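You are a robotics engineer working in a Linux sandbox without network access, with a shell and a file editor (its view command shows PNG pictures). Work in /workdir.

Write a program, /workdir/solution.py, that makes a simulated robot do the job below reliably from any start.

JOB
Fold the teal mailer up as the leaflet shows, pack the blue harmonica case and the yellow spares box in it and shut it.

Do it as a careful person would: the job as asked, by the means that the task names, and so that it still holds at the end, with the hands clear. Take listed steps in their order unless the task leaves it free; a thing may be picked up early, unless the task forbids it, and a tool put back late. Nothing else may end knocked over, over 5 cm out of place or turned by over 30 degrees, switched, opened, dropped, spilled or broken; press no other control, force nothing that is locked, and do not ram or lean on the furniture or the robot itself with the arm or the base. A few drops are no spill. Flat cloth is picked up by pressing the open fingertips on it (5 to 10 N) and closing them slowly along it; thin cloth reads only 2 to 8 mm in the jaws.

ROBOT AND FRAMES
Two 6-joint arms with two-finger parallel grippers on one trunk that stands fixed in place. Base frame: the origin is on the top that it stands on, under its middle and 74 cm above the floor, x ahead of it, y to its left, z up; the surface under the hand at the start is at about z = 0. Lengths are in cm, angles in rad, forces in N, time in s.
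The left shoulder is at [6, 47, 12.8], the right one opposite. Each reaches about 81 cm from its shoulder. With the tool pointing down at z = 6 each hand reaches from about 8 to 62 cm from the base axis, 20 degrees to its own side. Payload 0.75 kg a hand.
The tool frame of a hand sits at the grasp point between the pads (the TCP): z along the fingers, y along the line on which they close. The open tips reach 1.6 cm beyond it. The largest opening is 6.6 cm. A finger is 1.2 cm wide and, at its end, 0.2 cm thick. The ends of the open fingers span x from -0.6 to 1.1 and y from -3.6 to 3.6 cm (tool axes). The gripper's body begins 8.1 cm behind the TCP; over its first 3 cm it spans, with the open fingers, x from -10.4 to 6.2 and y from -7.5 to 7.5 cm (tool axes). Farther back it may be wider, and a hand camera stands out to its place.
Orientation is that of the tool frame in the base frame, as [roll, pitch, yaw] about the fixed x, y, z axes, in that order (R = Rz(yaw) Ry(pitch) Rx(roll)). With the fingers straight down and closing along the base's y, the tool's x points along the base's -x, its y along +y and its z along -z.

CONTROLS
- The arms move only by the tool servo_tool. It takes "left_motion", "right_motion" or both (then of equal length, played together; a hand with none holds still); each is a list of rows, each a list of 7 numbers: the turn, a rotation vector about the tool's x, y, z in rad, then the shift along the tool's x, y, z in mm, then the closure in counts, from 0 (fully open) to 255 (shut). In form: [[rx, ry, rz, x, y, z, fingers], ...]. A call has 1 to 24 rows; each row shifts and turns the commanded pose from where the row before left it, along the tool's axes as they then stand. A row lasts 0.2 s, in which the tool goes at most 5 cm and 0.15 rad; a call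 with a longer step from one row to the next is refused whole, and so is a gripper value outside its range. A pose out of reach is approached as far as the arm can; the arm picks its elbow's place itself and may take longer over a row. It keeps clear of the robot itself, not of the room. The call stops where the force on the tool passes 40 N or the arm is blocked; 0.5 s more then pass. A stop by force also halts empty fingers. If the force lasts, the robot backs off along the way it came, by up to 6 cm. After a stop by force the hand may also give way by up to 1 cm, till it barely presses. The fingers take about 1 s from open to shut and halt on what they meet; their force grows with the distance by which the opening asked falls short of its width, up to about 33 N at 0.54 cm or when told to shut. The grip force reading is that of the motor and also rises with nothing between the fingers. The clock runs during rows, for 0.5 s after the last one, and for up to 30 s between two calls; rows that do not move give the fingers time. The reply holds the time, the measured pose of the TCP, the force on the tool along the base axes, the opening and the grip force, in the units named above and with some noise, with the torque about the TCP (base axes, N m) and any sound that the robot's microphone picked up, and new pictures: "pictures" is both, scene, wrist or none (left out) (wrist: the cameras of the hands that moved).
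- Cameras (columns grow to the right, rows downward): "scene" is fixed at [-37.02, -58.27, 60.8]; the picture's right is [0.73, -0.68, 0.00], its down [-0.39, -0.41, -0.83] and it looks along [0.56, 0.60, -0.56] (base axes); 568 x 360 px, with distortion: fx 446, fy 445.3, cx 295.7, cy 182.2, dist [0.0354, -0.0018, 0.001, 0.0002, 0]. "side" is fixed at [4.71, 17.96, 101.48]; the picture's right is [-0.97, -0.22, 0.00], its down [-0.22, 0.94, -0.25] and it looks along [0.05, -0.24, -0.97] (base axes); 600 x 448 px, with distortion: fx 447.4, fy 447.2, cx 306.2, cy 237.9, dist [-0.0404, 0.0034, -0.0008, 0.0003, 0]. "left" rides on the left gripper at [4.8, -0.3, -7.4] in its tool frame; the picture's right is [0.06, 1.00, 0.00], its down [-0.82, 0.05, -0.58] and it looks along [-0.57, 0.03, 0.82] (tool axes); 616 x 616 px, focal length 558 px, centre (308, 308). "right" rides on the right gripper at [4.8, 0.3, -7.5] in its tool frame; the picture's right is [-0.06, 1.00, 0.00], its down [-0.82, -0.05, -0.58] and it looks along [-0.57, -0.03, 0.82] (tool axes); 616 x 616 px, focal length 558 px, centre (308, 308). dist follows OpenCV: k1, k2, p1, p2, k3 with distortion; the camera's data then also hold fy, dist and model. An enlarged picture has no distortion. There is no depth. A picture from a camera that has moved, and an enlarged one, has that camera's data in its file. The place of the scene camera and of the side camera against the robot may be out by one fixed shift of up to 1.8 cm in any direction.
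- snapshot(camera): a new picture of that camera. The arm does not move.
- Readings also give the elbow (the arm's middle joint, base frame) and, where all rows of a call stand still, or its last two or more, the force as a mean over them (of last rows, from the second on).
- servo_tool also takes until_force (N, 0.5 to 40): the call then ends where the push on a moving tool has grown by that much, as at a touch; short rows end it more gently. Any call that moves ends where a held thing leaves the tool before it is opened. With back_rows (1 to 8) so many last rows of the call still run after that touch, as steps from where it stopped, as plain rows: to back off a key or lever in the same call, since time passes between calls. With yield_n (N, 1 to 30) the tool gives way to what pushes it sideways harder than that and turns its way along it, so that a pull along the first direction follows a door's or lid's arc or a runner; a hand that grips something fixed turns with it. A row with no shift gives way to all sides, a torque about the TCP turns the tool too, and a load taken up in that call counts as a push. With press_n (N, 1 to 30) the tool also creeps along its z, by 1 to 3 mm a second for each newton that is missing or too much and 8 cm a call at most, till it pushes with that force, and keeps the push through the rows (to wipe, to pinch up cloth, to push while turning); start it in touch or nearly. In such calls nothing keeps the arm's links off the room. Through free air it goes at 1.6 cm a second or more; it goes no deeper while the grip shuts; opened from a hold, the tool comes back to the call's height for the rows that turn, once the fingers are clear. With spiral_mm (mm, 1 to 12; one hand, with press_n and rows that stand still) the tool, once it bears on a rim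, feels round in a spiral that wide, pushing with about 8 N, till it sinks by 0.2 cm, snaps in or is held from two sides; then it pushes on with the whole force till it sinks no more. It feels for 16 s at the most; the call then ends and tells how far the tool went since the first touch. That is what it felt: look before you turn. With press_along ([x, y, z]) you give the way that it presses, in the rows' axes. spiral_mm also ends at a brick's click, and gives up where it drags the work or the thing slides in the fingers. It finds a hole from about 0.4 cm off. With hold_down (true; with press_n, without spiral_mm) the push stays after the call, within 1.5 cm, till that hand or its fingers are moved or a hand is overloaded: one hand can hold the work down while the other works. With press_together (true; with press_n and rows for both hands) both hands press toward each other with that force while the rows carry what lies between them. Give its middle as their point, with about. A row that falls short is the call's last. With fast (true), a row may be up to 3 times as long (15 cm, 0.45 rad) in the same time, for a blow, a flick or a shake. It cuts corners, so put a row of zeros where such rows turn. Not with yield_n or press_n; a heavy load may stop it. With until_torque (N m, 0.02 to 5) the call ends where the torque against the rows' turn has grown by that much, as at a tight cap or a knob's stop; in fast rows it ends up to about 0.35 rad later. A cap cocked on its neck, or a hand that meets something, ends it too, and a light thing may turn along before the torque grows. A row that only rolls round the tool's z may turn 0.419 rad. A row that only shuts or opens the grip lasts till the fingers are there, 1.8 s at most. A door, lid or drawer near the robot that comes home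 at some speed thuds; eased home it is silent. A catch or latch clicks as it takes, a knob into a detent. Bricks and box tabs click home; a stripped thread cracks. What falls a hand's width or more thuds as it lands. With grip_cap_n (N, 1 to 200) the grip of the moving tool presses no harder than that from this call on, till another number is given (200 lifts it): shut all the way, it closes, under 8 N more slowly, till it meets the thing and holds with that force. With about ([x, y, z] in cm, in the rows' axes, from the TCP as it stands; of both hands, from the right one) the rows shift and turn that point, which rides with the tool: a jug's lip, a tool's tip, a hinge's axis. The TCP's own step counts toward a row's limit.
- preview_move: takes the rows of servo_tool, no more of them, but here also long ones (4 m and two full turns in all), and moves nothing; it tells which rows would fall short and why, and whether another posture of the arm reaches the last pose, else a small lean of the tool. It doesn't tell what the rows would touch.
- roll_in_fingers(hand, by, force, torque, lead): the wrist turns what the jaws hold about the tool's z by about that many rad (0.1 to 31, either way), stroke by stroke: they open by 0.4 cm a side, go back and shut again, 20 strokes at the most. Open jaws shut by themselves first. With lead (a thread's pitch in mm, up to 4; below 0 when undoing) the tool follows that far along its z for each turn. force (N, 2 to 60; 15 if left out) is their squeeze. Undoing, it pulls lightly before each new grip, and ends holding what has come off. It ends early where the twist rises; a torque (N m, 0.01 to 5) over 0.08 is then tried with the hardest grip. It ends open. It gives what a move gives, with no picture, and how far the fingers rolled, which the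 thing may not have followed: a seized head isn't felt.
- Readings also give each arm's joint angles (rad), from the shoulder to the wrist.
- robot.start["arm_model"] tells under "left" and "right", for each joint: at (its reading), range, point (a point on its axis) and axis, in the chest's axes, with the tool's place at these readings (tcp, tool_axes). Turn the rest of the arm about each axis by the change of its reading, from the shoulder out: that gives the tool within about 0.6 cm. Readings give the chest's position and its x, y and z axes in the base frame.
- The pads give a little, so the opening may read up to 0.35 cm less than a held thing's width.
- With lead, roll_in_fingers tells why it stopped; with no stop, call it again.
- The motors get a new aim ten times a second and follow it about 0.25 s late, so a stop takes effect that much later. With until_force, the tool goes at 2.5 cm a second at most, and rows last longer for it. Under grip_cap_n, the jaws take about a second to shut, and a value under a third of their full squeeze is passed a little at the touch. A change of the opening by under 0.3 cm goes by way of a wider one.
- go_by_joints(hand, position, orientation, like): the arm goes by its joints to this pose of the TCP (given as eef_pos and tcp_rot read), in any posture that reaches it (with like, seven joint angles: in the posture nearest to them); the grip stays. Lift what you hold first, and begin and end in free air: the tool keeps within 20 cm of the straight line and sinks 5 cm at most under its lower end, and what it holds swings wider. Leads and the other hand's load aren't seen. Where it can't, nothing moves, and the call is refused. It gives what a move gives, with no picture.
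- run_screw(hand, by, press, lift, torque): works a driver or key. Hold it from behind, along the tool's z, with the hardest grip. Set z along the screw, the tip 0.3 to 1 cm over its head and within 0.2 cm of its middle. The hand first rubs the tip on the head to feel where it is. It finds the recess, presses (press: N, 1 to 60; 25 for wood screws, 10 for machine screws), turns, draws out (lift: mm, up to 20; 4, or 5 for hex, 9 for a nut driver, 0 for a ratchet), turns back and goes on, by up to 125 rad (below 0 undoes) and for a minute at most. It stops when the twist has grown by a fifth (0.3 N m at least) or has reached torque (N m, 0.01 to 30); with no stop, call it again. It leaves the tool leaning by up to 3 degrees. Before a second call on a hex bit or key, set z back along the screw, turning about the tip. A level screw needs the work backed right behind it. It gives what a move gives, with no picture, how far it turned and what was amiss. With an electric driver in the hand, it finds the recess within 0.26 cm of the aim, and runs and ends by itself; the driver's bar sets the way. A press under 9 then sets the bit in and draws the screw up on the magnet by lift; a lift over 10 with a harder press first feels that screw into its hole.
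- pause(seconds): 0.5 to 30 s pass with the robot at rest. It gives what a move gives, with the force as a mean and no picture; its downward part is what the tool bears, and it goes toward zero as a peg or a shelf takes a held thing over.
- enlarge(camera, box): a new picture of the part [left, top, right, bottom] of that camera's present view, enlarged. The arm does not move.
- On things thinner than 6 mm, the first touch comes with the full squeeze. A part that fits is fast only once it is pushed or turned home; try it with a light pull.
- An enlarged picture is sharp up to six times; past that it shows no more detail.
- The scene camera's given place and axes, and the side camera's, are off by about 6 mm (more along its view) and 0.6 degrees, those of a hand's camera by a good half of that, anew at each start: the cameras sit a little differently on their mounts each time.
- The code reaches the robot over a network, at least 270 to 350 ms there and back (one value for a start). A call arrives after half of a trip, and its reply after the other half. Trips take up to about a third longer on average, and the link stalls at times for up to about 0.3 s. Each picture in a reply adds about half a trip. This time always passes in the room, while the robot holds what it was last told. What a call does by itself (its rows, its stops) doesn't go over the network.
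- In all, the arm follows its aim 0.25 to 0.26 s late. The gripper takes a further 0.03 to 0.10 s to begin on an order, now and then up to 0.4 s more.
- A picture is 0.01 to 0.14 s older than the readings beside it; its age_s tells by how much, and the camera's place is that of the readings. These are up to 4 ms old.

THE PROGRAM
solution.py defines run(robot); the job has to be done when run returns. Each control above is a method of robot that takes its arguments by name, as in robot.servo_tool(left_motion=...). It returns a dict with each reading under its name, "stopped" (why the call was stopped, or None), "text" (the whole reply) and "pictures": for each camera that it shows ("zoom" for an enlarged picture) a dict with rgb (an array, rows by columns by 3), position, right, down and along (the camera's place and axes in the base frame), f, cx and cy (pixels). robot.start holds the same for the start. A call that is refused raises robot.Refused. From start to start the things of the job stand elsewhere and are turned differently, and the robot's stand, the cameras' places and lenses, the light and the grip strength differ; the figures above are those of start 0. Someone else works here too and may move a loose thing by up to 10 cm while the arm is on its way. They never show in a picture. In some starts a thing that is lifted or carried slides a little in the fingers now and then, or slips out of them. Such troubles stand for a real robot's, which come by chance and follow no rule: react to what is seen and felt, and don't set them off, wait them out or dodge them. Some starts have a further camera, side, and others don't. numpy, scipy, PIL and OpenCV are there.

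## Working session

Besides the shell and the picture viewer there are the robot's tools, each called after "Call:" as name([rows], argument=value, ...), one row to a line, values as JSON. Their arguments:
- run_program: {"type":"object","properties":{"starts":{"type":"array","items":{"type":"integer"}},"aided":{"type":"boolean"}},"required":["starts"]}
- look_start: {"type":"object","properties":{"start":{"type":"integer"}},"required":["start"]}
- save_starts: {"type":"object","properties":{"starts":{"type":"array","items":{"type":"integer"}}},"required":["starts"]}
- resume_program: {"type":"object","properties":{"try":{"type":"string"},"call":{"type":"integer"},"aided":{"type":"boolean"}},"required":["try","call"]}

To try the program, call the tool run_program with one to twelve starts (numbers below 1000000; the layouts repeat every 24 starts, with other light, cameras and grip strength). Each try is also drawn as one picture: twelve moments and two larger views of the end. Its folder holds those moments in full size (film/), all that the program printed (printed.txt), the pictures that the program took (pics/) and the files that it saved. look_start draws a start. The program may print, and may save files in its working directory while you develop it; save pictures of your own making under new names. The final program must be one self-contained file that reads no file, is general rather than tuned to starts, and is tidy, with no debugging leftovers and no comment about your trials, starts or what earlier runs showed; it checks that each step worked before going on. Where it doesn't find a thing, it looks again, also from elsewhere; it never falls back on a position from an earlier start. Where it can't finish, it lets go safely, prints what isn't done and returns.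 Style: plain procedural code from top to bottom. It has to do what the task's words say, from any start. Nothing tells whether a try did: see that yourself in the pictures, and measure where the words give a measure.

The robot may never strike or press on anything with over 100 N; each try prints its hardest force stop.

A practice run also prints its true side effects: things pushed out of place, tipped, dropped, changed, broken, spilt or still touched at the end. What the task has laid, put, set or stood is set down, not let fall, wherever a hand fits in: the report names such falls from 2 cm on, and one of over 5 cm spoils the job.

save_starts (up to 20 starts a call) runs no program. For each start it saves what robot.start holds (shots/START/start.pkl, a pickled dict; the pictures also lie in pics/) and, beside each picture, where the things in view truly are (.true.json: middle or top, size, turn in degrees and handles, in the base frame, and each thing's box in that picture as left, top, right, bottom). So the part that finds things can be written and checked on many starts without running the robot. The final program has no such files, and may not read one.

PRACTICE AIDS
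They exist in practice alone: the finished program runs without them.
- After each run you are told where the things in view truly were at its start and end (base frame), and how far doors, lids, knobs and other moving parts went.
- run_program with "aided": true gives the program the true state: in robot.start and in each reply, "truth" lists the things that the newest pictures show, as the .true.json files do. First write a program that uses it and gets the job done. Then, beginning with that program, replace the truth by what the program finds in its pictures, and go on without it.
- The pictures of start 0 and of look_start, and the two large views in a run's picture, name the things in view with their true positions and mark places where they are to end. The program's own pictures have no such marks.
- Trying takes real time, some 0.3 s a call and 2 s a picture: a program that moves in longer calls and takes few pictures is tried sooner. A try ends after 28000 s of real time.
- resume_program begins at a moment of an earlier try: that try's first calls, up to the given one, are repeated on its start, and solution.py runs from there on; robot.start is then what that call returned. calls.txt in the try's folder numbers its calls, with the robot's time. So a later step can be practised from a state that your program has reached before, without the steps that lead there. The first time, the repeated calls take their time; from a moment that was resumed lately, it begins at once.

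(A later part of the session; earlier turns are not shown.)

```bash
cd /workdir && ls && wc -l src/*.py && cat src/a_geom.py src/b_card.py src/c_arm.py
```

```text
base.py
brief.sh
dev
dry.py
last.sh
mark.py
mk.sh
mont.py
old
pic.py
pics
runs
seg.sh
shots
solution.py
src
start0
sum.sh
v
   76 src/a_geom.py
   69 src/b_card.py
  219 src/c_arm.py
  107 src/d_way.py
  262 src/e_see.py
   68 src/f_start.py
  331 src/g_hold.py
  133 src/h_pack.py
  122 src/i_lid.py
   34 src/z_run.py
 1421 total
"""Folds the teal mailer, packs the two goods into it and shuts it.

Lengths are in cm, angles of the card and the tool in degrees, joint angles in rad.
A hand's position is that of its fingertips. The mailer's own axes are u (toward
the lid), v (to the left of that) and z, from the middle of its floor.
"""
import re

import cv2
import numpy as np
from scipy import ndimage
from scipy.optimize import least_squares
from scipy.sparse.csgraph import dijkstra
from scipy.spatial import ConvexHull, cKDTree
from scipy.spatial.transform import Rotation

HANDS = ('left', 'right')
SIDE = {'left': 1, 'right': -1}
OTHER = {'left': 'right', 'right': 'left'}


class Failed(Exception):
    pass


def need(condition, trouble):
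    if not condition:
        raise Failed(trouble)


# ---------------------------------------------------------------- geometry

def vec(*figures):
    return np.array(figures, float)


def sind(a):
    return np.sin(np.radians(a))


def cosd(a):
    return np.cos(np.radians(a))


def unit(v):
    return np.asarray(v, float) / np.linalg.norm(v)


def turn_x(a):
    c, s = np.cos(a), np.sin(a)
    return np.array([[1, 0, 0], [0, c, -s], [0, s, c]])


def turn_y(a):
    c, s = np.cos(a), np.sin(a)
    return np.array([[c, 0, s], [0, 1, 0], [-s, 0, c]])


def turn_z(a):
    c, s = np.cos(a), np.sin(a)
    return np.array([[c, -s, 0], [s, c, 0], [0, 0, 1]])


def turn(vector):
    return cv2.Rodrigues(np.array(vector, float))[0]


def turn_between(R0, R1):
    return Rotation.from_matrix(R0.T @ R1).as_rotvec()


def lean(azimuth, elevation, roll):
    """Tool axes with the wrist in that direction from the tips; at roll 0 the camera is underneath."""
    a, e, r = np.radians([azimuth, 90 - elevation, roll])
    return turn_z(a) @ turn_y(e) @ turn_z(r) @ np.diag([1., -1, -1])


# ---------------------------------------------------------------- the card

CARD = 0.3
HALF_U, HALF_V, WALL = 5.65, 10.32, 7.3
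EAR_V, LID_V, LID_U, TUCK_U = 10.0, 9.2, 12.95, 23.92


def mirrored(half):
    return half + [(u, -v) for u, v in half[::-1]]


def oblong(u0, u1, v0, v1):
    return [(u0, v0), (u1, v0), (u1, v1), (u0, v1)]


def cut_panels():
    """name: (parent, point on the crease, axis of the crease, outline), all in the flat blank."""
    panels = {
        'floor': (None, None, None, oblong(-HALF_U, HALF_U, -HALF_V, HALF_V)),
        'front': ('floor', (-HALF_U, 0), (0, 1), mirrored(
            [(-HALF_U, EAR_V), (-LID_U, EAR_V), (-LID_U, 1.1), (-12.2, 0.8), (-11.85, 0.01)])),
        'back': ('floor', (HALF_U, 0), (0, -1), oblong(HALF_U, LID_U, -EAR_V, EAR_V)),
        'lid': ('back', (LID_U, 0), (0, -1), oblong(LID_U, TUCK_U, -LID_V, LID_V)),
        'tuck': ('lid', (TUCK_U, 0), (0, -1), mirrored(
            [(TUCK_U, 8.72), (28.2, 8.72), (29.1, 8.55), (29.85, 8.05), (30.35, 7.3), (30.52, 6.4)]))}
    ear = [(5.95, EAR_V), (5.95, 14.8), (6.35, 15.2), (11.1, 15.2), (12.5, 12.8), (12.7, EAR_V)]
    wing = [(13.2, LID_V), (13.3, 10.1), (13.65, 11.1), (14.25, 12.2), (15.1, 13.3), (16.3, 14.45),
            (17.8, 15.55), (20.95, 15.55), (23.2, LID_V)]
    for side, s in SIDE.items():
        for name, parent, v, outline in (
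                ('back ear', 'back', EAR_V, ear),
                ('front ear', 'front', EAR_V, [(-u, v) for u, v in ear]),
                ('wing', 'lid', LID_V, wing),
                ('outer', 'floor', HALF_V, oblong(-5.75, 5.75, HALF_V, 17.62)),
                ('top', side + ' outer', 17.62, oblong(-5.35, 5.35, 17.62, 18.3)),
                ('inner', side + ' top', 18.3, [(-5.33, 18.3), (5.33, 18.3), (5.05, 25.4), (-5.05, 25.4)])):
            panels[f'{side} {name}'] = (parent, (0, s * v), (s, 0), [(a, s * b) for a, b in outline])
    return panels


PANELS = cut_panels()
HULLS = {name: ConvexHull(panel[3]).equations for name, panel in PANELS.items()}

# What is known so far: the mailer's place (x, y, heading), the angle of each of its creases,
# each arm's errors (six joint zeros, then its foot's shift) and each camera's (shift, then turn).
KNOWN = {}


def box_frame(place=None):
    x, y, heading = KNOWN['place'] if place is None else place
    return turn_z(np.radians(heading)), np.array([x, y, 0.])


def panel_frames(folds):
    """For each panel the turn and shift from the flat blank's mid-plane to the mailer's axes, with those folds changed."""
    frames = {'floor': (np.eye(3), np.array([0, 0, CARD / 2]))}
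    for name, (parent, point, axis, _) in list(PANELS.items())[1:]:
        R, t = frames[parent]
        point = np.array([*point, 0.])
        H = turn(np.radians(folds.get(name, KNOWN[name])) * np.array([*axis, 0.]))
        frames[name] = (R @ H, t + R @ (point - H @ point))
    return frames


def on_panel(name, folds, point):
    R, t = panel_frames(folds)[name]
    return R @ point + t


# ---------------------------------------------------------------- the arms

TIP, OPEN = 1.6, 6.6
SHOULDER = {hand: np.array([6, 47 * s, 12.8]) for hand, s in SIDE.items()}
UPPER_ARM, ELBOW_KINK, FOREARM, HAND = np.hypot(30, 6), np.arctan2(6, 30), 30.0, 21.6
LOW = np.array([-3.054, -1.815, 0.035, -3.054, -1.832, -3.054])
HIGH = np.array([3.054, 1.221, 3.106, 3.054, 2.199, 3.054])
SLACK = np.array([2.5, 17, 7, 3.5, 4, 3.5]) / 1000
STIFFNESS = np.array([145, 200, 330, 100, 133, 30]) * 100.0
AS_READ = np.zeros(9)
ARM = {hand: {} for hand in HANDS}
LAST = {}


def forward(hand, q, error=None):
    """Fingertips, tool axes, and a point on and the axis of each joint, as they truly are at those readings."""
    error = KNOWN[hand + ' arm'] if error is None else error
    m, q, shoulder = -SIDE[hand], q + error[:6], SHOULDER[hand] + error[6:]
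    base = turn_z(m * q[0])
    upper = base @ turn_y(q[1])
    elbow = shoulder + upper @ [6, 0, 30]
    fore = upper @ turn_y(q[2] - np.pi / 2)
    wrist = elbow + FOREARM * fore[:, 0]
    rolled = fore @ turn_x(m * q[3])
    bent = rolled @ turn_y(q[4])
    R = bent @ turn_x(m * q[5]) @ turn_y(np.pi / 2)
    points = [shoulder, shoulder, elbow, wrist, wrist, wrist]
    axes = [m * base[:, 2], base[:, 1], base[:, 1], m * fore[:, 0], rolled[:, 1], m * bent[:, 0]]
    return wrist + HAND * R[:, 2], R, np.array(points), np.array(axes)


def inverse(hand, tip, R, near=None, error=None):
    """The joints' readings for that pose; of the two postures of the wrist the one nearer to `near`."""
    error = KNOWN[hand + ' arm'] if error is None else error
    m, shoulder = -SIDE[hand], SHOULDER[hand] + error[6:]
    w = tip - HAND * R[:, 2] - shoulder
    d = min(np.linalg.norm(w), UPPER_ARM + FOREARM - 0.01)
    yaw = np.arctan2(w[1], w[0])
    rise = np.arccos((UPPER_ARM ** 2 + d * d - FOREARM ** 2) / (2 * UPPER_ARM * d))
    q1 = np.arctan2(np.hypot(w[0], w[1]), w[2]) - rise - ELBOW_KINK
    q2 = np.pi - np.arccos((UPPER_ARM ** 2 + FOREARM ** 2 - d * d) / (2 * UPPER_ARM * FOREARM)) + ELBOW_KINK
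    M = (turn_z(yaw) @ turn_y(q1 + q2 - np.pi / 2)).T @ R @ turn_y(-np.pi / 2)
    both = [np.array([m * yaw, q1, q2, m * np.arctan2(s * M[1, 0], -s * M[2, 0]),
                      s * np.arccos(np.clip(M[0, 0], -1, 1)), m * np.arctan2(s * M[0, 1], s * M[0, 2])]) - error[:6]
            for s in (1, -1)]
    return both[0] if near is None else min(both, key=lambda q: np.abs(q - near).sum())


def read_joints(hand):
    R = Rotation.from_euler('xyz', LAST[hand + '_tcp_rot']).as_matrix()
    return inverse(hand, LAST[hand + '_eef_pos'] + TIP * R[:, 2], R, np.delete(LAST[hand + '_joint angles'], 2), AS_READ)


def hand_pose(hand):
    return forward(hand, read_joints(hand))[:2]


def take_over(hand, opening):
    """Go on from where the arm is read to be."""
    arm, q = ARM[hand], read_joints(hand)
    arm.update(sent=forward(hand, q, AS_READ)[:2], q=q, aim=(*hand_pose(hand), opening, np.zeros(3)),
               lag=np.zeros(6), travel=np.zeros(6), trim=np.zeros(6), adrift=True)


def command_for(hand, aim):
    """The pose to ask for: the aim, led by as much as friction, sag and the wanted push will hold the arm back."""
    arm = ARM[hand]
    tip, R, _, push = aim
    q = inverse(hand, tip, R, arm['q'])
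    step = q - arm['q']
    lag = np.clip(arm['lag'] + step / 0.002, -1, 1)
    travel = np.where(np.abs(lag) < 1, 0, arm['travel'] * (lag == arm['lag']) + np.abs(step))
    trim = arm['trim'] * np.exp(-np.abs(step).max() / 0.3) * np.clip(1 - np.abs(lag - arm['lag']), 0, 1)
    _, _, points, axes = forward(hand, q)
    strain = np.sum(axes * np.cross(tip - points, push), axis=1) / STIFFNESS
    arm.update(q=q, aim=aim, lag=lag, travel=travel, trim=trim)
    return forward(hand, q + SLACK * lag + trim + arm['sag'] + strain, AS_READ)[:2]


def anchor(robot, hand):
    """Rows are steps from the robot's own commanded pose, which a stop leaves unknown: give it a known one."""
    arm, q = ARM[hand], read_joints(hand)
    tip, R = forward(hand, q + arm['sag'], AS_READ)[:2]
    try:
        LAST.update(robot.go_by_joints(hand=hand, position=(tip - TIP * R[:, 2]).tolist(), like=np.insert(q, 2, 0).tolist(),
                                       orientation=Rotation.from_matrix(R).as_euler('xyz').tolist()))
        arm.update(sent=(tip, R), adrift=bool(LAST['stopped']))
    except robot.Refused:
        pass


def rows_for(aims):
    """The rows that take the hands to their next aims: one, or as many as the step's length needs."""
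    steps, rows = {}, {}
    for hand, aim in aims.items():
        tip0, R0 = ARM[hand]['sent']
        tip1, R1 = ARM[hand]['sent'] = command_for(hand, aim)
        steps[hand] = turn_between(R0, R1), R0.T @ (tip1 - TIP * R1[:, 2] - tip0 + TIP * R0[:, 2])
    n = 1 + int(max(max(np.linalg.norm(a) / 0.148, np.linalg.norm(b) / 4.9) for a, b in steps.values()))
    for hand, (swing, shift) in steps.items():
        fingers = round(255 * (1 - aims[hand][2] / OPEN))
        rows[hand] = [[float(x) for x in (*(swing / n), *(turn(-swing * i / n) @ shift * 10 / n), fingers)]
                      for i in range(n)]
    return rows


def play(robot, tracks, **options):
    """Send each hand's aims, a row apart. False if a hand was stopped on the way."""
    rows, source = {hand: [] for hand in tracks}, []
    for hand in tracks:
        if ARM[hand]['adrift']:
            anchor(robot, hand)
    for k, aims in enumerate(zip(*tracks.values())):
        for hand, more in rows_for(dict(zip(tracks, aims))).items():
            rows[hand] += more
        source += [k] * len(more)
    for first in range(0, len(source), 24):
        LAST.update(robot.servo_tool(**{h + '_motion': r[first:first + 24] for h, r in rows.items()}, **options))
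        text, stopped = LAST['text'], LAST['stopped']
        if stopped or 'out of reach' in text:
            row = re.search(r'stopped in row (\d+)', text)
            k = source[min(first + (int(row[1]) if row else 24), len(source)) - 1]
            resting = {hand: ARM[hand]['aim'] for hand in HANDS if stopped and hand not in tracks}
            for hand, aim in {**resting, **{hand: track[k] for hand, track in tracks.items()}}.items():
                take_over(hand, aim[2])
            for hand, aim in resting.items():
                if np.any(aim[3]):
                    play(robot, {hand: [(*aim[:3], 0.7 * aim[3])] * 2})
            harmless = not stopped or any(f'({hand} hand)' in text for hand in resting) \
                or 'left the tool' in text and not LAST.get('carrying')
            return harmless and play(robot, {hand: track[k + 1:] for hand, track in tracks.items()}, **options)
    return True


def learn_sag(hand):
    """After a free move: note how far each joint that has moved well hangs behind."""
    arm = ARM[hand]
    miss = arm['q'] - read_joints(hand)
    gain = np.where(arm['travel'] > 0.015, [.3, .6, .4, .2, .3, .2], 0)
    arm['sag'] = np.clip(arm['sag'] + gain * miss, -0.02, 0.02)


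def between(hand, start, q0, goal, by_joints):
    """The poses from one aim to the next, as a function of the share gone."""
    q1 = inverse(hand, *goal[:2])
    swing = turn_between(start[1], goal[1])
    return lambda t: (start[0] + t * (goal[0] - start[0]),
                      forward(hand, q0 + t * (q1 - q0))[1] if by_joints else start[1] @ turn(t * swing),
                      goal[2], start[3] + t * (goal[3] - start[3]))


def move(robot, ways, speed=15, by_joints=False, **options):
    """Take each hand through its list of aims (tips, axes, opening, push), in step with the other hand."""
    tracks = {hand: [ARM[hand]['aim']] for hand in ways}
    for k in range(max(map(len, ways.values()))):
        paths, rows = {}, 1
        for hand, way in ways.items():
            start, goal = tracks[hand][-1], way[min(k, len(way) - 1)]
            paths[hand] = between(hand, start, inverse(hand, *start[:2]), goal, by_joints)
            axes = [paths[hand](t)[1] for t in np.linspace(0, 1, 9)]
            swing = 8 * max(np.linalg.norm(turn_between(a, b)) for a, b in zip(axes, axes[1:]))
            rows = max(rows, np.linalg.norm(goal[0] - start[0]) / (0.2 * speed), swing / 0.115)
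        rows = int(np.ceil(rows - 1e-6))
        for hand in ways:
            tracks[hand] += [paths[hand](i / rows) for i in range(1, rows + 1)]
    return play(robot, {hand: track[1:] for hand, track in tracks.items()}, **options)


def settle(robot, *hands, within=0.15):
    """Work off what the arms still miss their aims by."""
    for _ in range(3):
        off = [h for h in hands if np.linalg.norm(hand_pose(h)[0] - ARM[h]['aim'][0]) > within and LAST[h + '_ft_force'][2] < 16]
        if not off:
            return
        for hand in off:
            arm = ARM[hand]
            miss = arm['q'] - read_joints(hand)
            lag = np.where(np.abs(miss) > 0.002, np.sign(miss), arm['lag'])
            arm.update(trim=np.where(np.abs(lag - arm['lag']) < 0.5, arm['trim'] + 0.9 * miss, 0), lag=lag)
        play(robot, {hand: [ARM[hand]['aim']] * 2 for hand in off})


def bear_down(robot, hand, reading=24):
    """Press on the bench till the force reads that much; the joints' friction takes a third of it."""
    for _ in range(5):
        tip, R, opening, push = ARM[hand]['aim']
        missing = reading - LAST[hand + '_ft_force'][2]
        if abs(missing) < 3:
            return
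        play(robot, {hand: [(tip, R, opening, push - (0, 0, min(missing, 12)))] * 2})


def aim_at(point, R, opening=0.0, push=(0, 0, 0), finger=0):
    """An aim from figures in the mailer's axes; with `finger` (1 or -1) the point is that finger's tip."""
    B, origin = box_frame()
    return origin + B @ (point - R @ [0.3, finger * (opening / 2 + 0.1), 0]), B @ R, opening, B @ push


def carried(hand, place):
    """The aim that takes the mailer, as the hand now has hold of it, to that place."""
    tip, R, opening, push = ARM[hand]['aim']
    (B0, origin0), (B1, origin1) = box_frame(), box_frame(place)
    return origin1 + B1 @ B0.T @ (tip - origin0), B1 @ B0.T @ R, opening, push


def drawn_back(aim, length):
    return aim[0] - length * aim[1][:, 2], aim[1], aim[2], np.zeros(3)


def width(hand):
    return LAST[hand + '_width']


def shifted(hand, shift=(0, 0, 0), opening=None):
    """The hand's present aim, moved along the base's axes and without any push."""
    tip, R, now, _ = ARM[hand]['aim']
    return tip + shift, R, now if opening is None else opening, np.zeros(3)
```

```bash
cd /workdir && cat src/g_hold.py
```

```text
# ---------------------------------------------------------------- holding the card and lifting its flaps

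END = {'back': 1, 'front': -1}


def pin(robot, hand, spot, R, opening):
    """Press the card onto the bench at that spot."""
    travel(robot, hand, aim_at((*spot, 1.5), R, opening))
    settle(robot, hand, within=0.4)
    move(robot, {hand: [aim_at((*spot, 0.5), R, opening, (0, 0, -force)) for force in (0, 7)]}, speed=3)
    bear_down(robot, hand)


def slide(robot, hands, place, *folds):
    stations = np.linspace(KNOWN['place'], place, 4)[1:]
    move(robot, {hand: [carried(hand, station) for station in stations] for hand in hands}, speed=6)
    KNOWN['place'] = vec(*place)
    look(robot, *folds)


def flap_aim(flap, angle, beyond, elevation, opening, up=0.0, force=0):
    """The outer fingertip that far beyond the free edge of a flap (crease point, direction, length, tool's roll)."""
    crease, azimuth, length, roll = flap
    R = lean(azimuth, elevation, roll)
    way = vec(cosd(azimuth) * cosd(angle), sind(azimuth) * cosd(angle), sind(angle))
    return aim_at(vec(*crease, 0.05 + up) + (length + beyond) * way, R, opening, (0, 0, -force), -np.sign(R[2, 1]))


def shut(aim):
    return aim[0], aim[1], 0.0, aim[3]


def pry(robot, hand, flap):
    """Press one fingertip against the edge of a flat flap and swing it up, so that it stays a little raised."""
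    travel(robot, hand, flap_aim(flap, 0, 0.7, 80, OPEN, 3))
    move(robot, {hand: [flap_aim(flap, 0, 0.7, 80, OPEN, 1)]})
    settle(robot, hand, within=0.25)
    move(robot, {hand: [flap_aim(flap, 0, 0.7, 80, OPEN, 0, 3), flap_aim(flap, 0, -0.1, 80, OPEN, 0, 2)]}, speed=3)
    move(robot, {hand: [shut(flap_aim(flap, 0, -0.3, 80, 5, 0, 2))] * 2}, speed=1, grip_cap_n=6)
    if width(hand) < 3.8:
        move(robot, {hand: [flap_aim(flap, 0, 1, 80, OPEN, 0.5)] * 3}, speed=3, grip_cap_n=200)
        return
    move(robot, {hand: [shut(flap_aim(flap, a, a / 150 - 0.35, 80, 5)) for a in (3, 12, 24, 36, 48, 50, 50, 50)]})
    move(robot, {hand: [flap_aim(flap, 50, 0.7, 80, OPEN)] * 2}, speed=5, grip_cap_n=200)


def pick_up_flap(robot, hand, flap, pinch):
    """Pry the flap, slip a finger under it, raise it and pinch it."""
    for _ in range(4):
        pry(robot, hand, flap)
        move(robot, {hand: [flap_aim(flap, 0, 1.1, 48, OPEN, up) for up in (3, 0.45)]}, by_joints=True)
        settle(robot, hand, within=0.25)
        under = [flap_aim(flap, a, -1.1, 48, OPEN, 0.45 * (a == 0)) for a in (0, 20, 35, 48)]
        if move(robot, {hand: under + [flap_aim(flap, 48, -2.4, 50, 3.5)]}, speed=4):
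            move(robot, {hand: pinch()}, speed=3)
            if width(hand) > 0.1:
                return
        look(robot)
    raise Failed('a flap does not come up from the bench')


# ---------------------------------------------------------------- front and back walls

def square_up(robot):
    """Drag the blank by its middle to where both hands reach it, and turn it straight between them."""
    place, leans = vec(9, -17.5, 0), {'left': lean(80, 52, 0), 'right': lean(-80, 80, 0)}
    approach(robot, lambda: {'right': aim_at((7.5, 0, 3), leans['right'])})
    for _ in range(8):
        heading = KNOWN['place'][2]
        centred = place + (7.5 - 7.5 * cosd(heading), -7.5 * sind(heading) - min(abs(heading) / 10, 2), heading)
        if np.all(np.abs(KNOWN['place'] - place) < (1, 1, 4)):
            break
        if abs(heading) < 4 or np.linalg.norm(centred - KNOWN['place']) > 3:
            goal, spots = centred, {'right': (7.5, 0)}
        else:
            goal, spots = place, {'right': (9, -8.5), 'left': (9, 8.5)}
        for hand, spot in spots.items():
            pin(robot, hand, spot, leans[hand], 0)
        slide(robot, spots, goal + 0.15 * (goal - KNOWN['place']))
        move(robot, {hand: [shifted(hand), shifted(hand, (0, 0, 2))] for hand in spots}, speed=4)
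    need(np.all(np.abs(KNOWN['place'] - place) < (3, 3, 12)), 'the blank does not slide')


def ear_grip(wall, ear, slant=40, opening=0.0, finger=0):
    """The left hand on the left back ear, with the back wall and the ear at those angles."""
    R, t = panel_frames({'back': wall, 'left back ear': ear})['left back ear']
    return aim_at(t + R @ (9, 12.8, -0.25 * abs(finger)), R @ lean(90 - slant, 0, 90), opening, finger=finger)


def raise_back_wall(robot):
    """Lift the wall by its ear, carry the blank forward by it, and bend the wall far over so that it stays up."""
    travel(robot, 'left', aim_at((9, 17, 8), lean(90, 65, 90), OPEN))
    pin(robot, 'right', (9.5, -5), lean(-90, 65, 0), OPEN)
    look(robot)
    under = -np.sign(lean(90, 45, 90)[2, 1])
    pick_up_flap(robot, 'left', ((9, EAR_V), 90, 5.2, 90), lambda: [ear_grip(0, 55, 0, 3.5, under)]
                 + [ear_grip(0, 55, 40, w, under) for w in (3.5, 2.5, 1.5, 0.6)] + [ear_grip(0, 55)] * 3)
    travel(robot, 'right', aim_at((12, -19, 7), lean(-60, 60, 0), OPEN))
    move(robot, {'left': [ear_grip(a, 55 - a / 6.5) for a in range(5, 66, 5)]}, speed=4)

    KNOWN['place'] = led_to = vec(27.3, -18, 6)
    move(robot, {'left': [ear_grip(65, ear) for ear in range(45, -1, -5)], 'right': [shifted('right', (0, -2, 6))]}, speed=8)
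    swung = lambda a, opening=0: ear_grip(a, np.interp(a, (65, 90, 110, 130, 150), (0, -15, -32, -45, -50)), 40, opening)
    move(robot, {'left': [swung(a) for a in range(68, 161, 4)]}, speed=5)
    KNOWN.update({'back': 143, 'left back ear': -40, 'place': led_to + (-2.8, 0.6, -11)})
    look(robot, 'back', 'left back ear')
    need(width('left') > 0.1 and KNOWN['back'] > 120, 'the back wall slipped from the fingers')

    behind = lambda a, up: aim_at(on_panel('back', {'back': a}, (HALF_U + 5.8, -4, -0.25)) + (0, 0, up), lean(-60, 65, -30))
    travel(robot, 'right', behind(KNOWN['back'] - 2, 2))
    move(robot, {'right': [behind(157, 0)]}, speed=3)
    robot.pause(seconds=3)
    move(robot, {'right': [behind(143, 3)]}, speed=6)
    pin(robot, 'right', (1, -17.3), lean(-55, 52, 0), 0)

    lies_at = KNOWN['place']
    KNOWN['place'] = led_to + 0.36 * (lies_at - led_to)
    move(robot, {'left': [swung(a) for a in range(152, 127, -4)]}, speed=5, grip_cap_n=10)
    move(robot, {'left': [swung(a) for a in range(124, 107, -4)]}, speed=5, grip_cap_n=4)
    easing = [swung(a, w) for a, w in ((106, 0.6), (102, 1), (98, 1.5), (94, 2), (90, 3), (90, 4))]
    move(robot, {'left': easing + [drawn_back(easing[-1], 5)]}, speed=5, grip_cap_n=200)
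    KNOWN.update({'back': 86, 'left back ear': -10, 'right back ear': -15, 'place': lies_at})
    look(robot, 'back', 'lid', 'left back ear', 'right back ear')
    need(KNOWN['back'] > 70, 'the back wall does not stay up')


def front_push(angle, force=0, gap=0.0):
    """The right hand's shut tips on the outside of the front wall, just below its edge."""
    way, steep = lambda a: vec(-cosd(a), 0, sind(a)), max(angle, 70)
    point = (-HALF_U, 8, CARD / 2) + WALL * way(angle) - 1.3 * way(steep) + (0.3 + gap) * way(steep - 90)
    point[2] = max(point[2], 0.7)
    return aim_at(point, lean(205, np.interp(angle, (40, 100), (45, 54)), 60), 0, force * way(angle + 90))


def raise_front_wall(robot):
    pin(robot, 'left', (0, 13.5), lean(90, 43, 0), OPEN)
    slide(robot, HANDS, (25.5, -20, 0))
    for _ in range(6):
        if KNOWN['front'] < 15:
            pry(robot, 'right', ((-HALF_U, 8.6), 180, WALL, 90))
            KNOWN['front'] = 20
        else:
            start = int(KNOWN['front'])
            pin(robot, 'left', (1, 16), lean(90, 45, 0), OPEN)
            travel(robot, 'right', front_push(start + 7, gap=2.5))
            move(robot, {'right': [front_push(start - 8, gap=1)]}, speed=6)
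            settle(robot, 'right', within=0.3)
            move(robot, {'right': [front_push(a) for a in range(start - 8, 150, 5)] + [front_push(150, 12)]}, speed=6)
            robot.pause(seconds=6)
            move(robot, {'right': [front_push(a) for a in range(150, 84, -10)] + [front_push(80, gap=1.5)]}, speed=8)
            KNOWN.update({'front': 87, 'left front ear': -12, 'right front ear': -12})
        look(robot, 'front', 'back', 'lid')
        if KNOWN['front'] > 74:
            return
    raise Failed('the front wall does not stay up')


# ---------------------------------------------------------------- ears and side walls

# The tool's lean while it sweeps an ear in, at the ear's angles -30, 5, 40, 75, 110 and 150.
SWEEP = {'left back': [(70, 45, -40), (90, 40, -15), (95, 45, 0), (95, 50, 20), (120, 50, 10), (140, 50, -10)],
         'left front': [(85, 47, -15), (82, 42, -5), (82, 40, 15), (82, 40, 10), (85, 35, 20), (85, 32, 30)],
         'right back': [(-100, 45, 40), (-90, 35, 10), (-85, 35, 10), (-100, 35, 0), (-110, 35, -15), (-120, 35, -15)],
         'right front': [(-85, 45, 15), (-85, 40, 5), (-90, 40, -15), (-90, 40, -10), (-95, 35, -20), (-85, 32, -30)]}


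def ear_push(hand, wall, angle, aside=0):
    ear = f'{hand} {wall} ear'
    R = lean(*[np.interp(angle, (-30, 5, 40, 75, 110, 150), column) for column in zip(*SWEEP[f'{hand} {wall}'])])
    height = np.interp(angle, (35, 95), (2, 3.5))
    point = on_panel(ear, {ear: angle}, (END[wall] * (HALF_U + height), SIDE[hand] * (EAR_V + 3.9), -0.5))
    return aim_at(point + (0, SIDE[hand] * aside, aside / 4), R)


def fold_ears(robot, hand):
    """Sweep each ear of that side far in; it springs back to about square."""
    ears = {wall: f'{hand} {wall} ear' for wall in END}
    for _ in range(4):
        travel(robot, hand, watching(hand))
        look(robot, 'back', 'lid', 'front', *ears.values())
        outside = [wall for wall, ear in ears.items() if KNOWN[ear] < 68]
        if not outside:
            return
        for wall in outside:
            start = int(KNOWN[ears[wall]]) - 25
            travel(robot, hand, ear_push(hand, wall, start, 3.5))
            move(robot, {hand: [ear_push(hand, wall, a) for a in (*range(start, 150, 10), 150)]}, speed=6)
            robot.pause(seconds=3)
            move(robot, {hand: [ear_push(hand, wall, a) for a in range(140, 59, -20)]}, speed=8)
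            KNOWN[ears[wall]] = 82
    raise Failed(f'the {hand} ears do not stay in')


def side_grip(hand, outer, bend, opening=0.0):
    """The hand on the inner wall's end; while it is open, its lower finger lies against the card."""
    s, folds = SIDE[hand], {hand + ' outer': outer, hand + ' top': bend / 2, hand + ' inner': bend / 2}
    R, loose = lean(90 * s, outer + bend, 90 * s), opening > 0
    return aim_at(on_panel(hand + ' inner', folds, (-3, 23.1 * s, -0.25 * loose)), R, opening, finger=-np.sign(R[2, 1]) * loose)


def lift_side(robot, hand):
    """Bend the flat side up far enough for a finger to get behind it."""
    s = SIDE[hand]
    pick_up_flap(robot, hand, ((-3, 18.3 * s), 90 * s, 7.35, 90 * s),
                 lambda: [side_grip(hand, 0, 50, w) for w in (3.5, 2.5, 1.5, 0.6, 0, 0, 0)])
    move(robot, {hand: [side_grip(hand, a, 50 - a / 2) for a in (*range(5, 70, 5), *[70] * 10)]}, speed=6)
    tip, R, _, push = side_grip(hand, 45, 22)
    lowering = [side_grip(hand, 60, 18), side_grip(hand, 50, 20)] + [(tip, R, w, push) for w in (0, 2.5, 2.5, 2.5)]
    move(robot, {hand: lowering + [drawn_back(lowering[-1], 4)]}, speed=6)
    KNOWN.update({hand + ' outer': 38, hand + ' top': 20})
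    look(robot, hand + ' outer', hand + ' top')
    need(KNOWN[hand + ' outer'] > 20, f'the {hand} side does not stay raised')


def nudge_back_wall(robot):
    """Set the back wall upright, so that its ear lies low enough for the side to roll over it."""
    behind = lambda a: aim_at(on_panel('back', {'back': a}, (HALF_U + 11.5, 10.5, -0.45)), lean(60, 40, -50))
    for target in (92, 100, 110):
        travel(robot, 'left', behind(min(58, KNOWN['back'] - 15)))
        move(robot, {'left': [behind(75), behind(target)]}, speed=4)
        move(robot, {'left': [behind(70)]}, speed=6)
        KNOWN['back'] = 86
        look(robot, 'back', 'lid')
        if KNOWN['back'] > 82:
            return


def roll_push(hand, outer, bend, reach=None, gap=0.25):
    """One fingertip on the inner wall's back, that far from its crease; in the end the other is outside the outer wall."""
    s, top = SIDE[hand], min(0.6 * bend, 80)
    folds = {hand + ' outer': outer, hand + ' top': top, hand + ' inner': bend - top}
    point = on_panel(hand + ' inner', folds, (-1.3, s * (18.3 + (reach or np.interp(bend, (100, 170), (5.2, 6)))), -gap))
    R = lean(90 * s, 62 if reach else np.interp(bend, (95, 145), (62, 90)), -90 * s)
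    return aim_at(point, R, OPEN if reach else min(OPEN, 10.6 - s * point[1]), finger=-np.sign(s * R[1, 1]))


def cradle(hand, outer, aside=0):
    """The outer finger under a side that has sprung open again, the other over its bent inner wall."""
    s = SIDE[hand]
    point = on_panel(hand + ' outer', {hand + ' outer': outer}, (-1.3, s * np.interp(outer, (60, 90), (16.2, 14.5)), -0.3))
    R = lean(90 * s, np.interp(outer, (60, 90), (53, 64)), -90 * s)
    return aim_at(point + (0, s * aside, aside / 4), R, OPEN, finger=np.sign(s * R[1, 1]))


def wall_foot(hand, z=1.3, opening=0.0, elevation=90, force=0):
    s = SIDE[hand]
    return aim_at((-1.3, 10.05 * s, z), lean(90 * s, elevation, -90 * s), opening, (0, 0, -force))


def pinch_wall_foot(robot, hand):
    travel(robot, hand, wall_foot(hand, 9.5, 5))
    move(robot, {hand: [wall_foot(hand, 1.5, 5)]}, speed=8)
    settle(robot, hand, within=0.25)
    move(robot, {hand: [wall_foot(hand, 1.4)] * 5})


def roll_over(robot, hand):
    """Raise the outer wall and roll the inner one over the ears; a push close to the narrow top bends its crease too."""
    outer = KNOWN[hand + ' outer']
    if KNOWN[hand + ' top'] + KNOWN[hand + ' inner'] > 72:
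        travel(robot, hand, cradle(hand, min(outer, 55) - 5, 4))
        way = [cradle(hand, a) for a in np.linspace(min(outer, 55) - 5, 90, 6)]
    else:
        travel(robot, hand, roll_push(hand, min(outer - 8, 40), 20, 4.6, 1))
        way = [roll_push(hand, a, 30, 1.2) for a in range(50, 91, 10)]
        way += [roll_push(hand, 90, a, reach) for a, reach in ((50, 1.3), (70, 1.5), (90, 1.8), (110, 2.2), (115, 3.4))]
    return (move(robot, {hand: way}, speed=5)
            and move(robot, {hand: [roll_push(hand, 90, a) for a in range(110, 151, 10)]}, speed=3)
            and move(robot, {hand: [roll_push(hand, 90, a) for a in range(155, 176, 5)] + [wall_foot(hand)] * 3}, speed=2))


def roll_side(robot, hand):
    """Roll the side over, squeeze and rock it so that its tabs find their slots, and press them home from above."""
    s, outer, LAST['heard'] = SIDE[hand], hand + ' outer', ''
    on_top = lambda z, force=0: aim_at((-2, 9.8 * s, z), lean(90 * s, 85, -45 * s), 0, (0, 0, -force))
    for _ in range(4):
        if KNOWN[outer] > 78:
            pinch_wall_foot(robot, hand)
        if KNOWN[outer] > 78 or roll_over(robot, hand):
            move(robot, {hand: [wall_foot(hand, 1.1, 0, a, 6) for a in (97, 88, 97, 90)]}, speed=2)
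        opened = shifted(hand, opening=5)
        move(robot, {hand: [opened] * 4 + [drawn_back(opened, 8.5)]}, speed=8)
        KNOWN.update({f'{hand} {name}': 90 for name in ('outer', 'top', 'inner', 'back ear', 'front ear')})
        travel(robot, hand, on_top(9))
        look(robot, outer, 'back')
        if KNOWN[outer] <= 78:
            KNOWN.update({hand + ' top': 35, hand + ' inner': 70})
            look(robot, outer, hand + ' inner')
            continue
        KNOWN[outer] = 90
        move(robot, {hand: [on_top(8.5)]})
        settle(robot, hand, within=0.2)
        move(robot, {hand: [on_top(7.6)] + [on_top(7.6, force) for force in (4, 8, 12, 12, 12, 12)]}, speed=3)
        move(robot, {hand: [on_top(7.6), on_top(9.5)]}, speed=4)
        if 'click' in LAST['heard']:
            return
    need(KNOWN[outer] > 78, f'the tabs of the {hand} wall do not go home')


def build_left_wall(robot):
    front = lambda z, opening, out=0: aim_at((-HALF_U - out, -5.5, z), lean(-90, 70, 180), opening)
    travel(robot, 'right', front(9.5, 3.5, 0.6))
    move(robot, {'right': [front(5, 3.5, 0.4), front(4.8, 3.5)]}, speed=6)
    settle(robot, 'right', within=0.2)
    move(robot, {'right': [front(4.8, w) for w in (2.5, 1.5, 0.6, 0, 0)] + [front(4.6, 0)]})
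    need(width('right') > 0.1, 'the front wall is not in the fingers')
    KNOWN['front'] = 90
    travel(robot, 'left', watching('left'))
    slide(robot, ['right'], (23, -17, 0))
    fold_ears(robot, 'left')
    lift_side(robot, 'left')
    nudge_back_wall(robot)
    roll_side(robot, 'left')
    pinch_wall_foot(robot, 'left')
    need(0.5 < width('left') < 1.3, 'the left wall is not in the fingers')
    move(robot, {'left': [wall_foot('left', force=5)] * 2})
    move(robot, {'right': [shifted('right', opening=3.5)] * 4 + [shifted('right', (0, -2, 7), 3.5)]})


def build_right_wall(robot):
    look(robot, 'back', 'front')
    slide(robot, ['left'], (26, -3, 6))
    fold_ears(robot, 'right')
    lift_side(robot, 'right')
    slide(robot, ['left'], (26, -3, -10))
    roll_side(robot, 'right')
    park(robot, 'right')
    slide(robot, ['left'], (24.5, -3, 0), 'back', 'front')
    move(robot, {'left': [shifted('left', opening=4)] * 3 + [shifted('left', (-0.7, 0, 8.5), 4)]})
```

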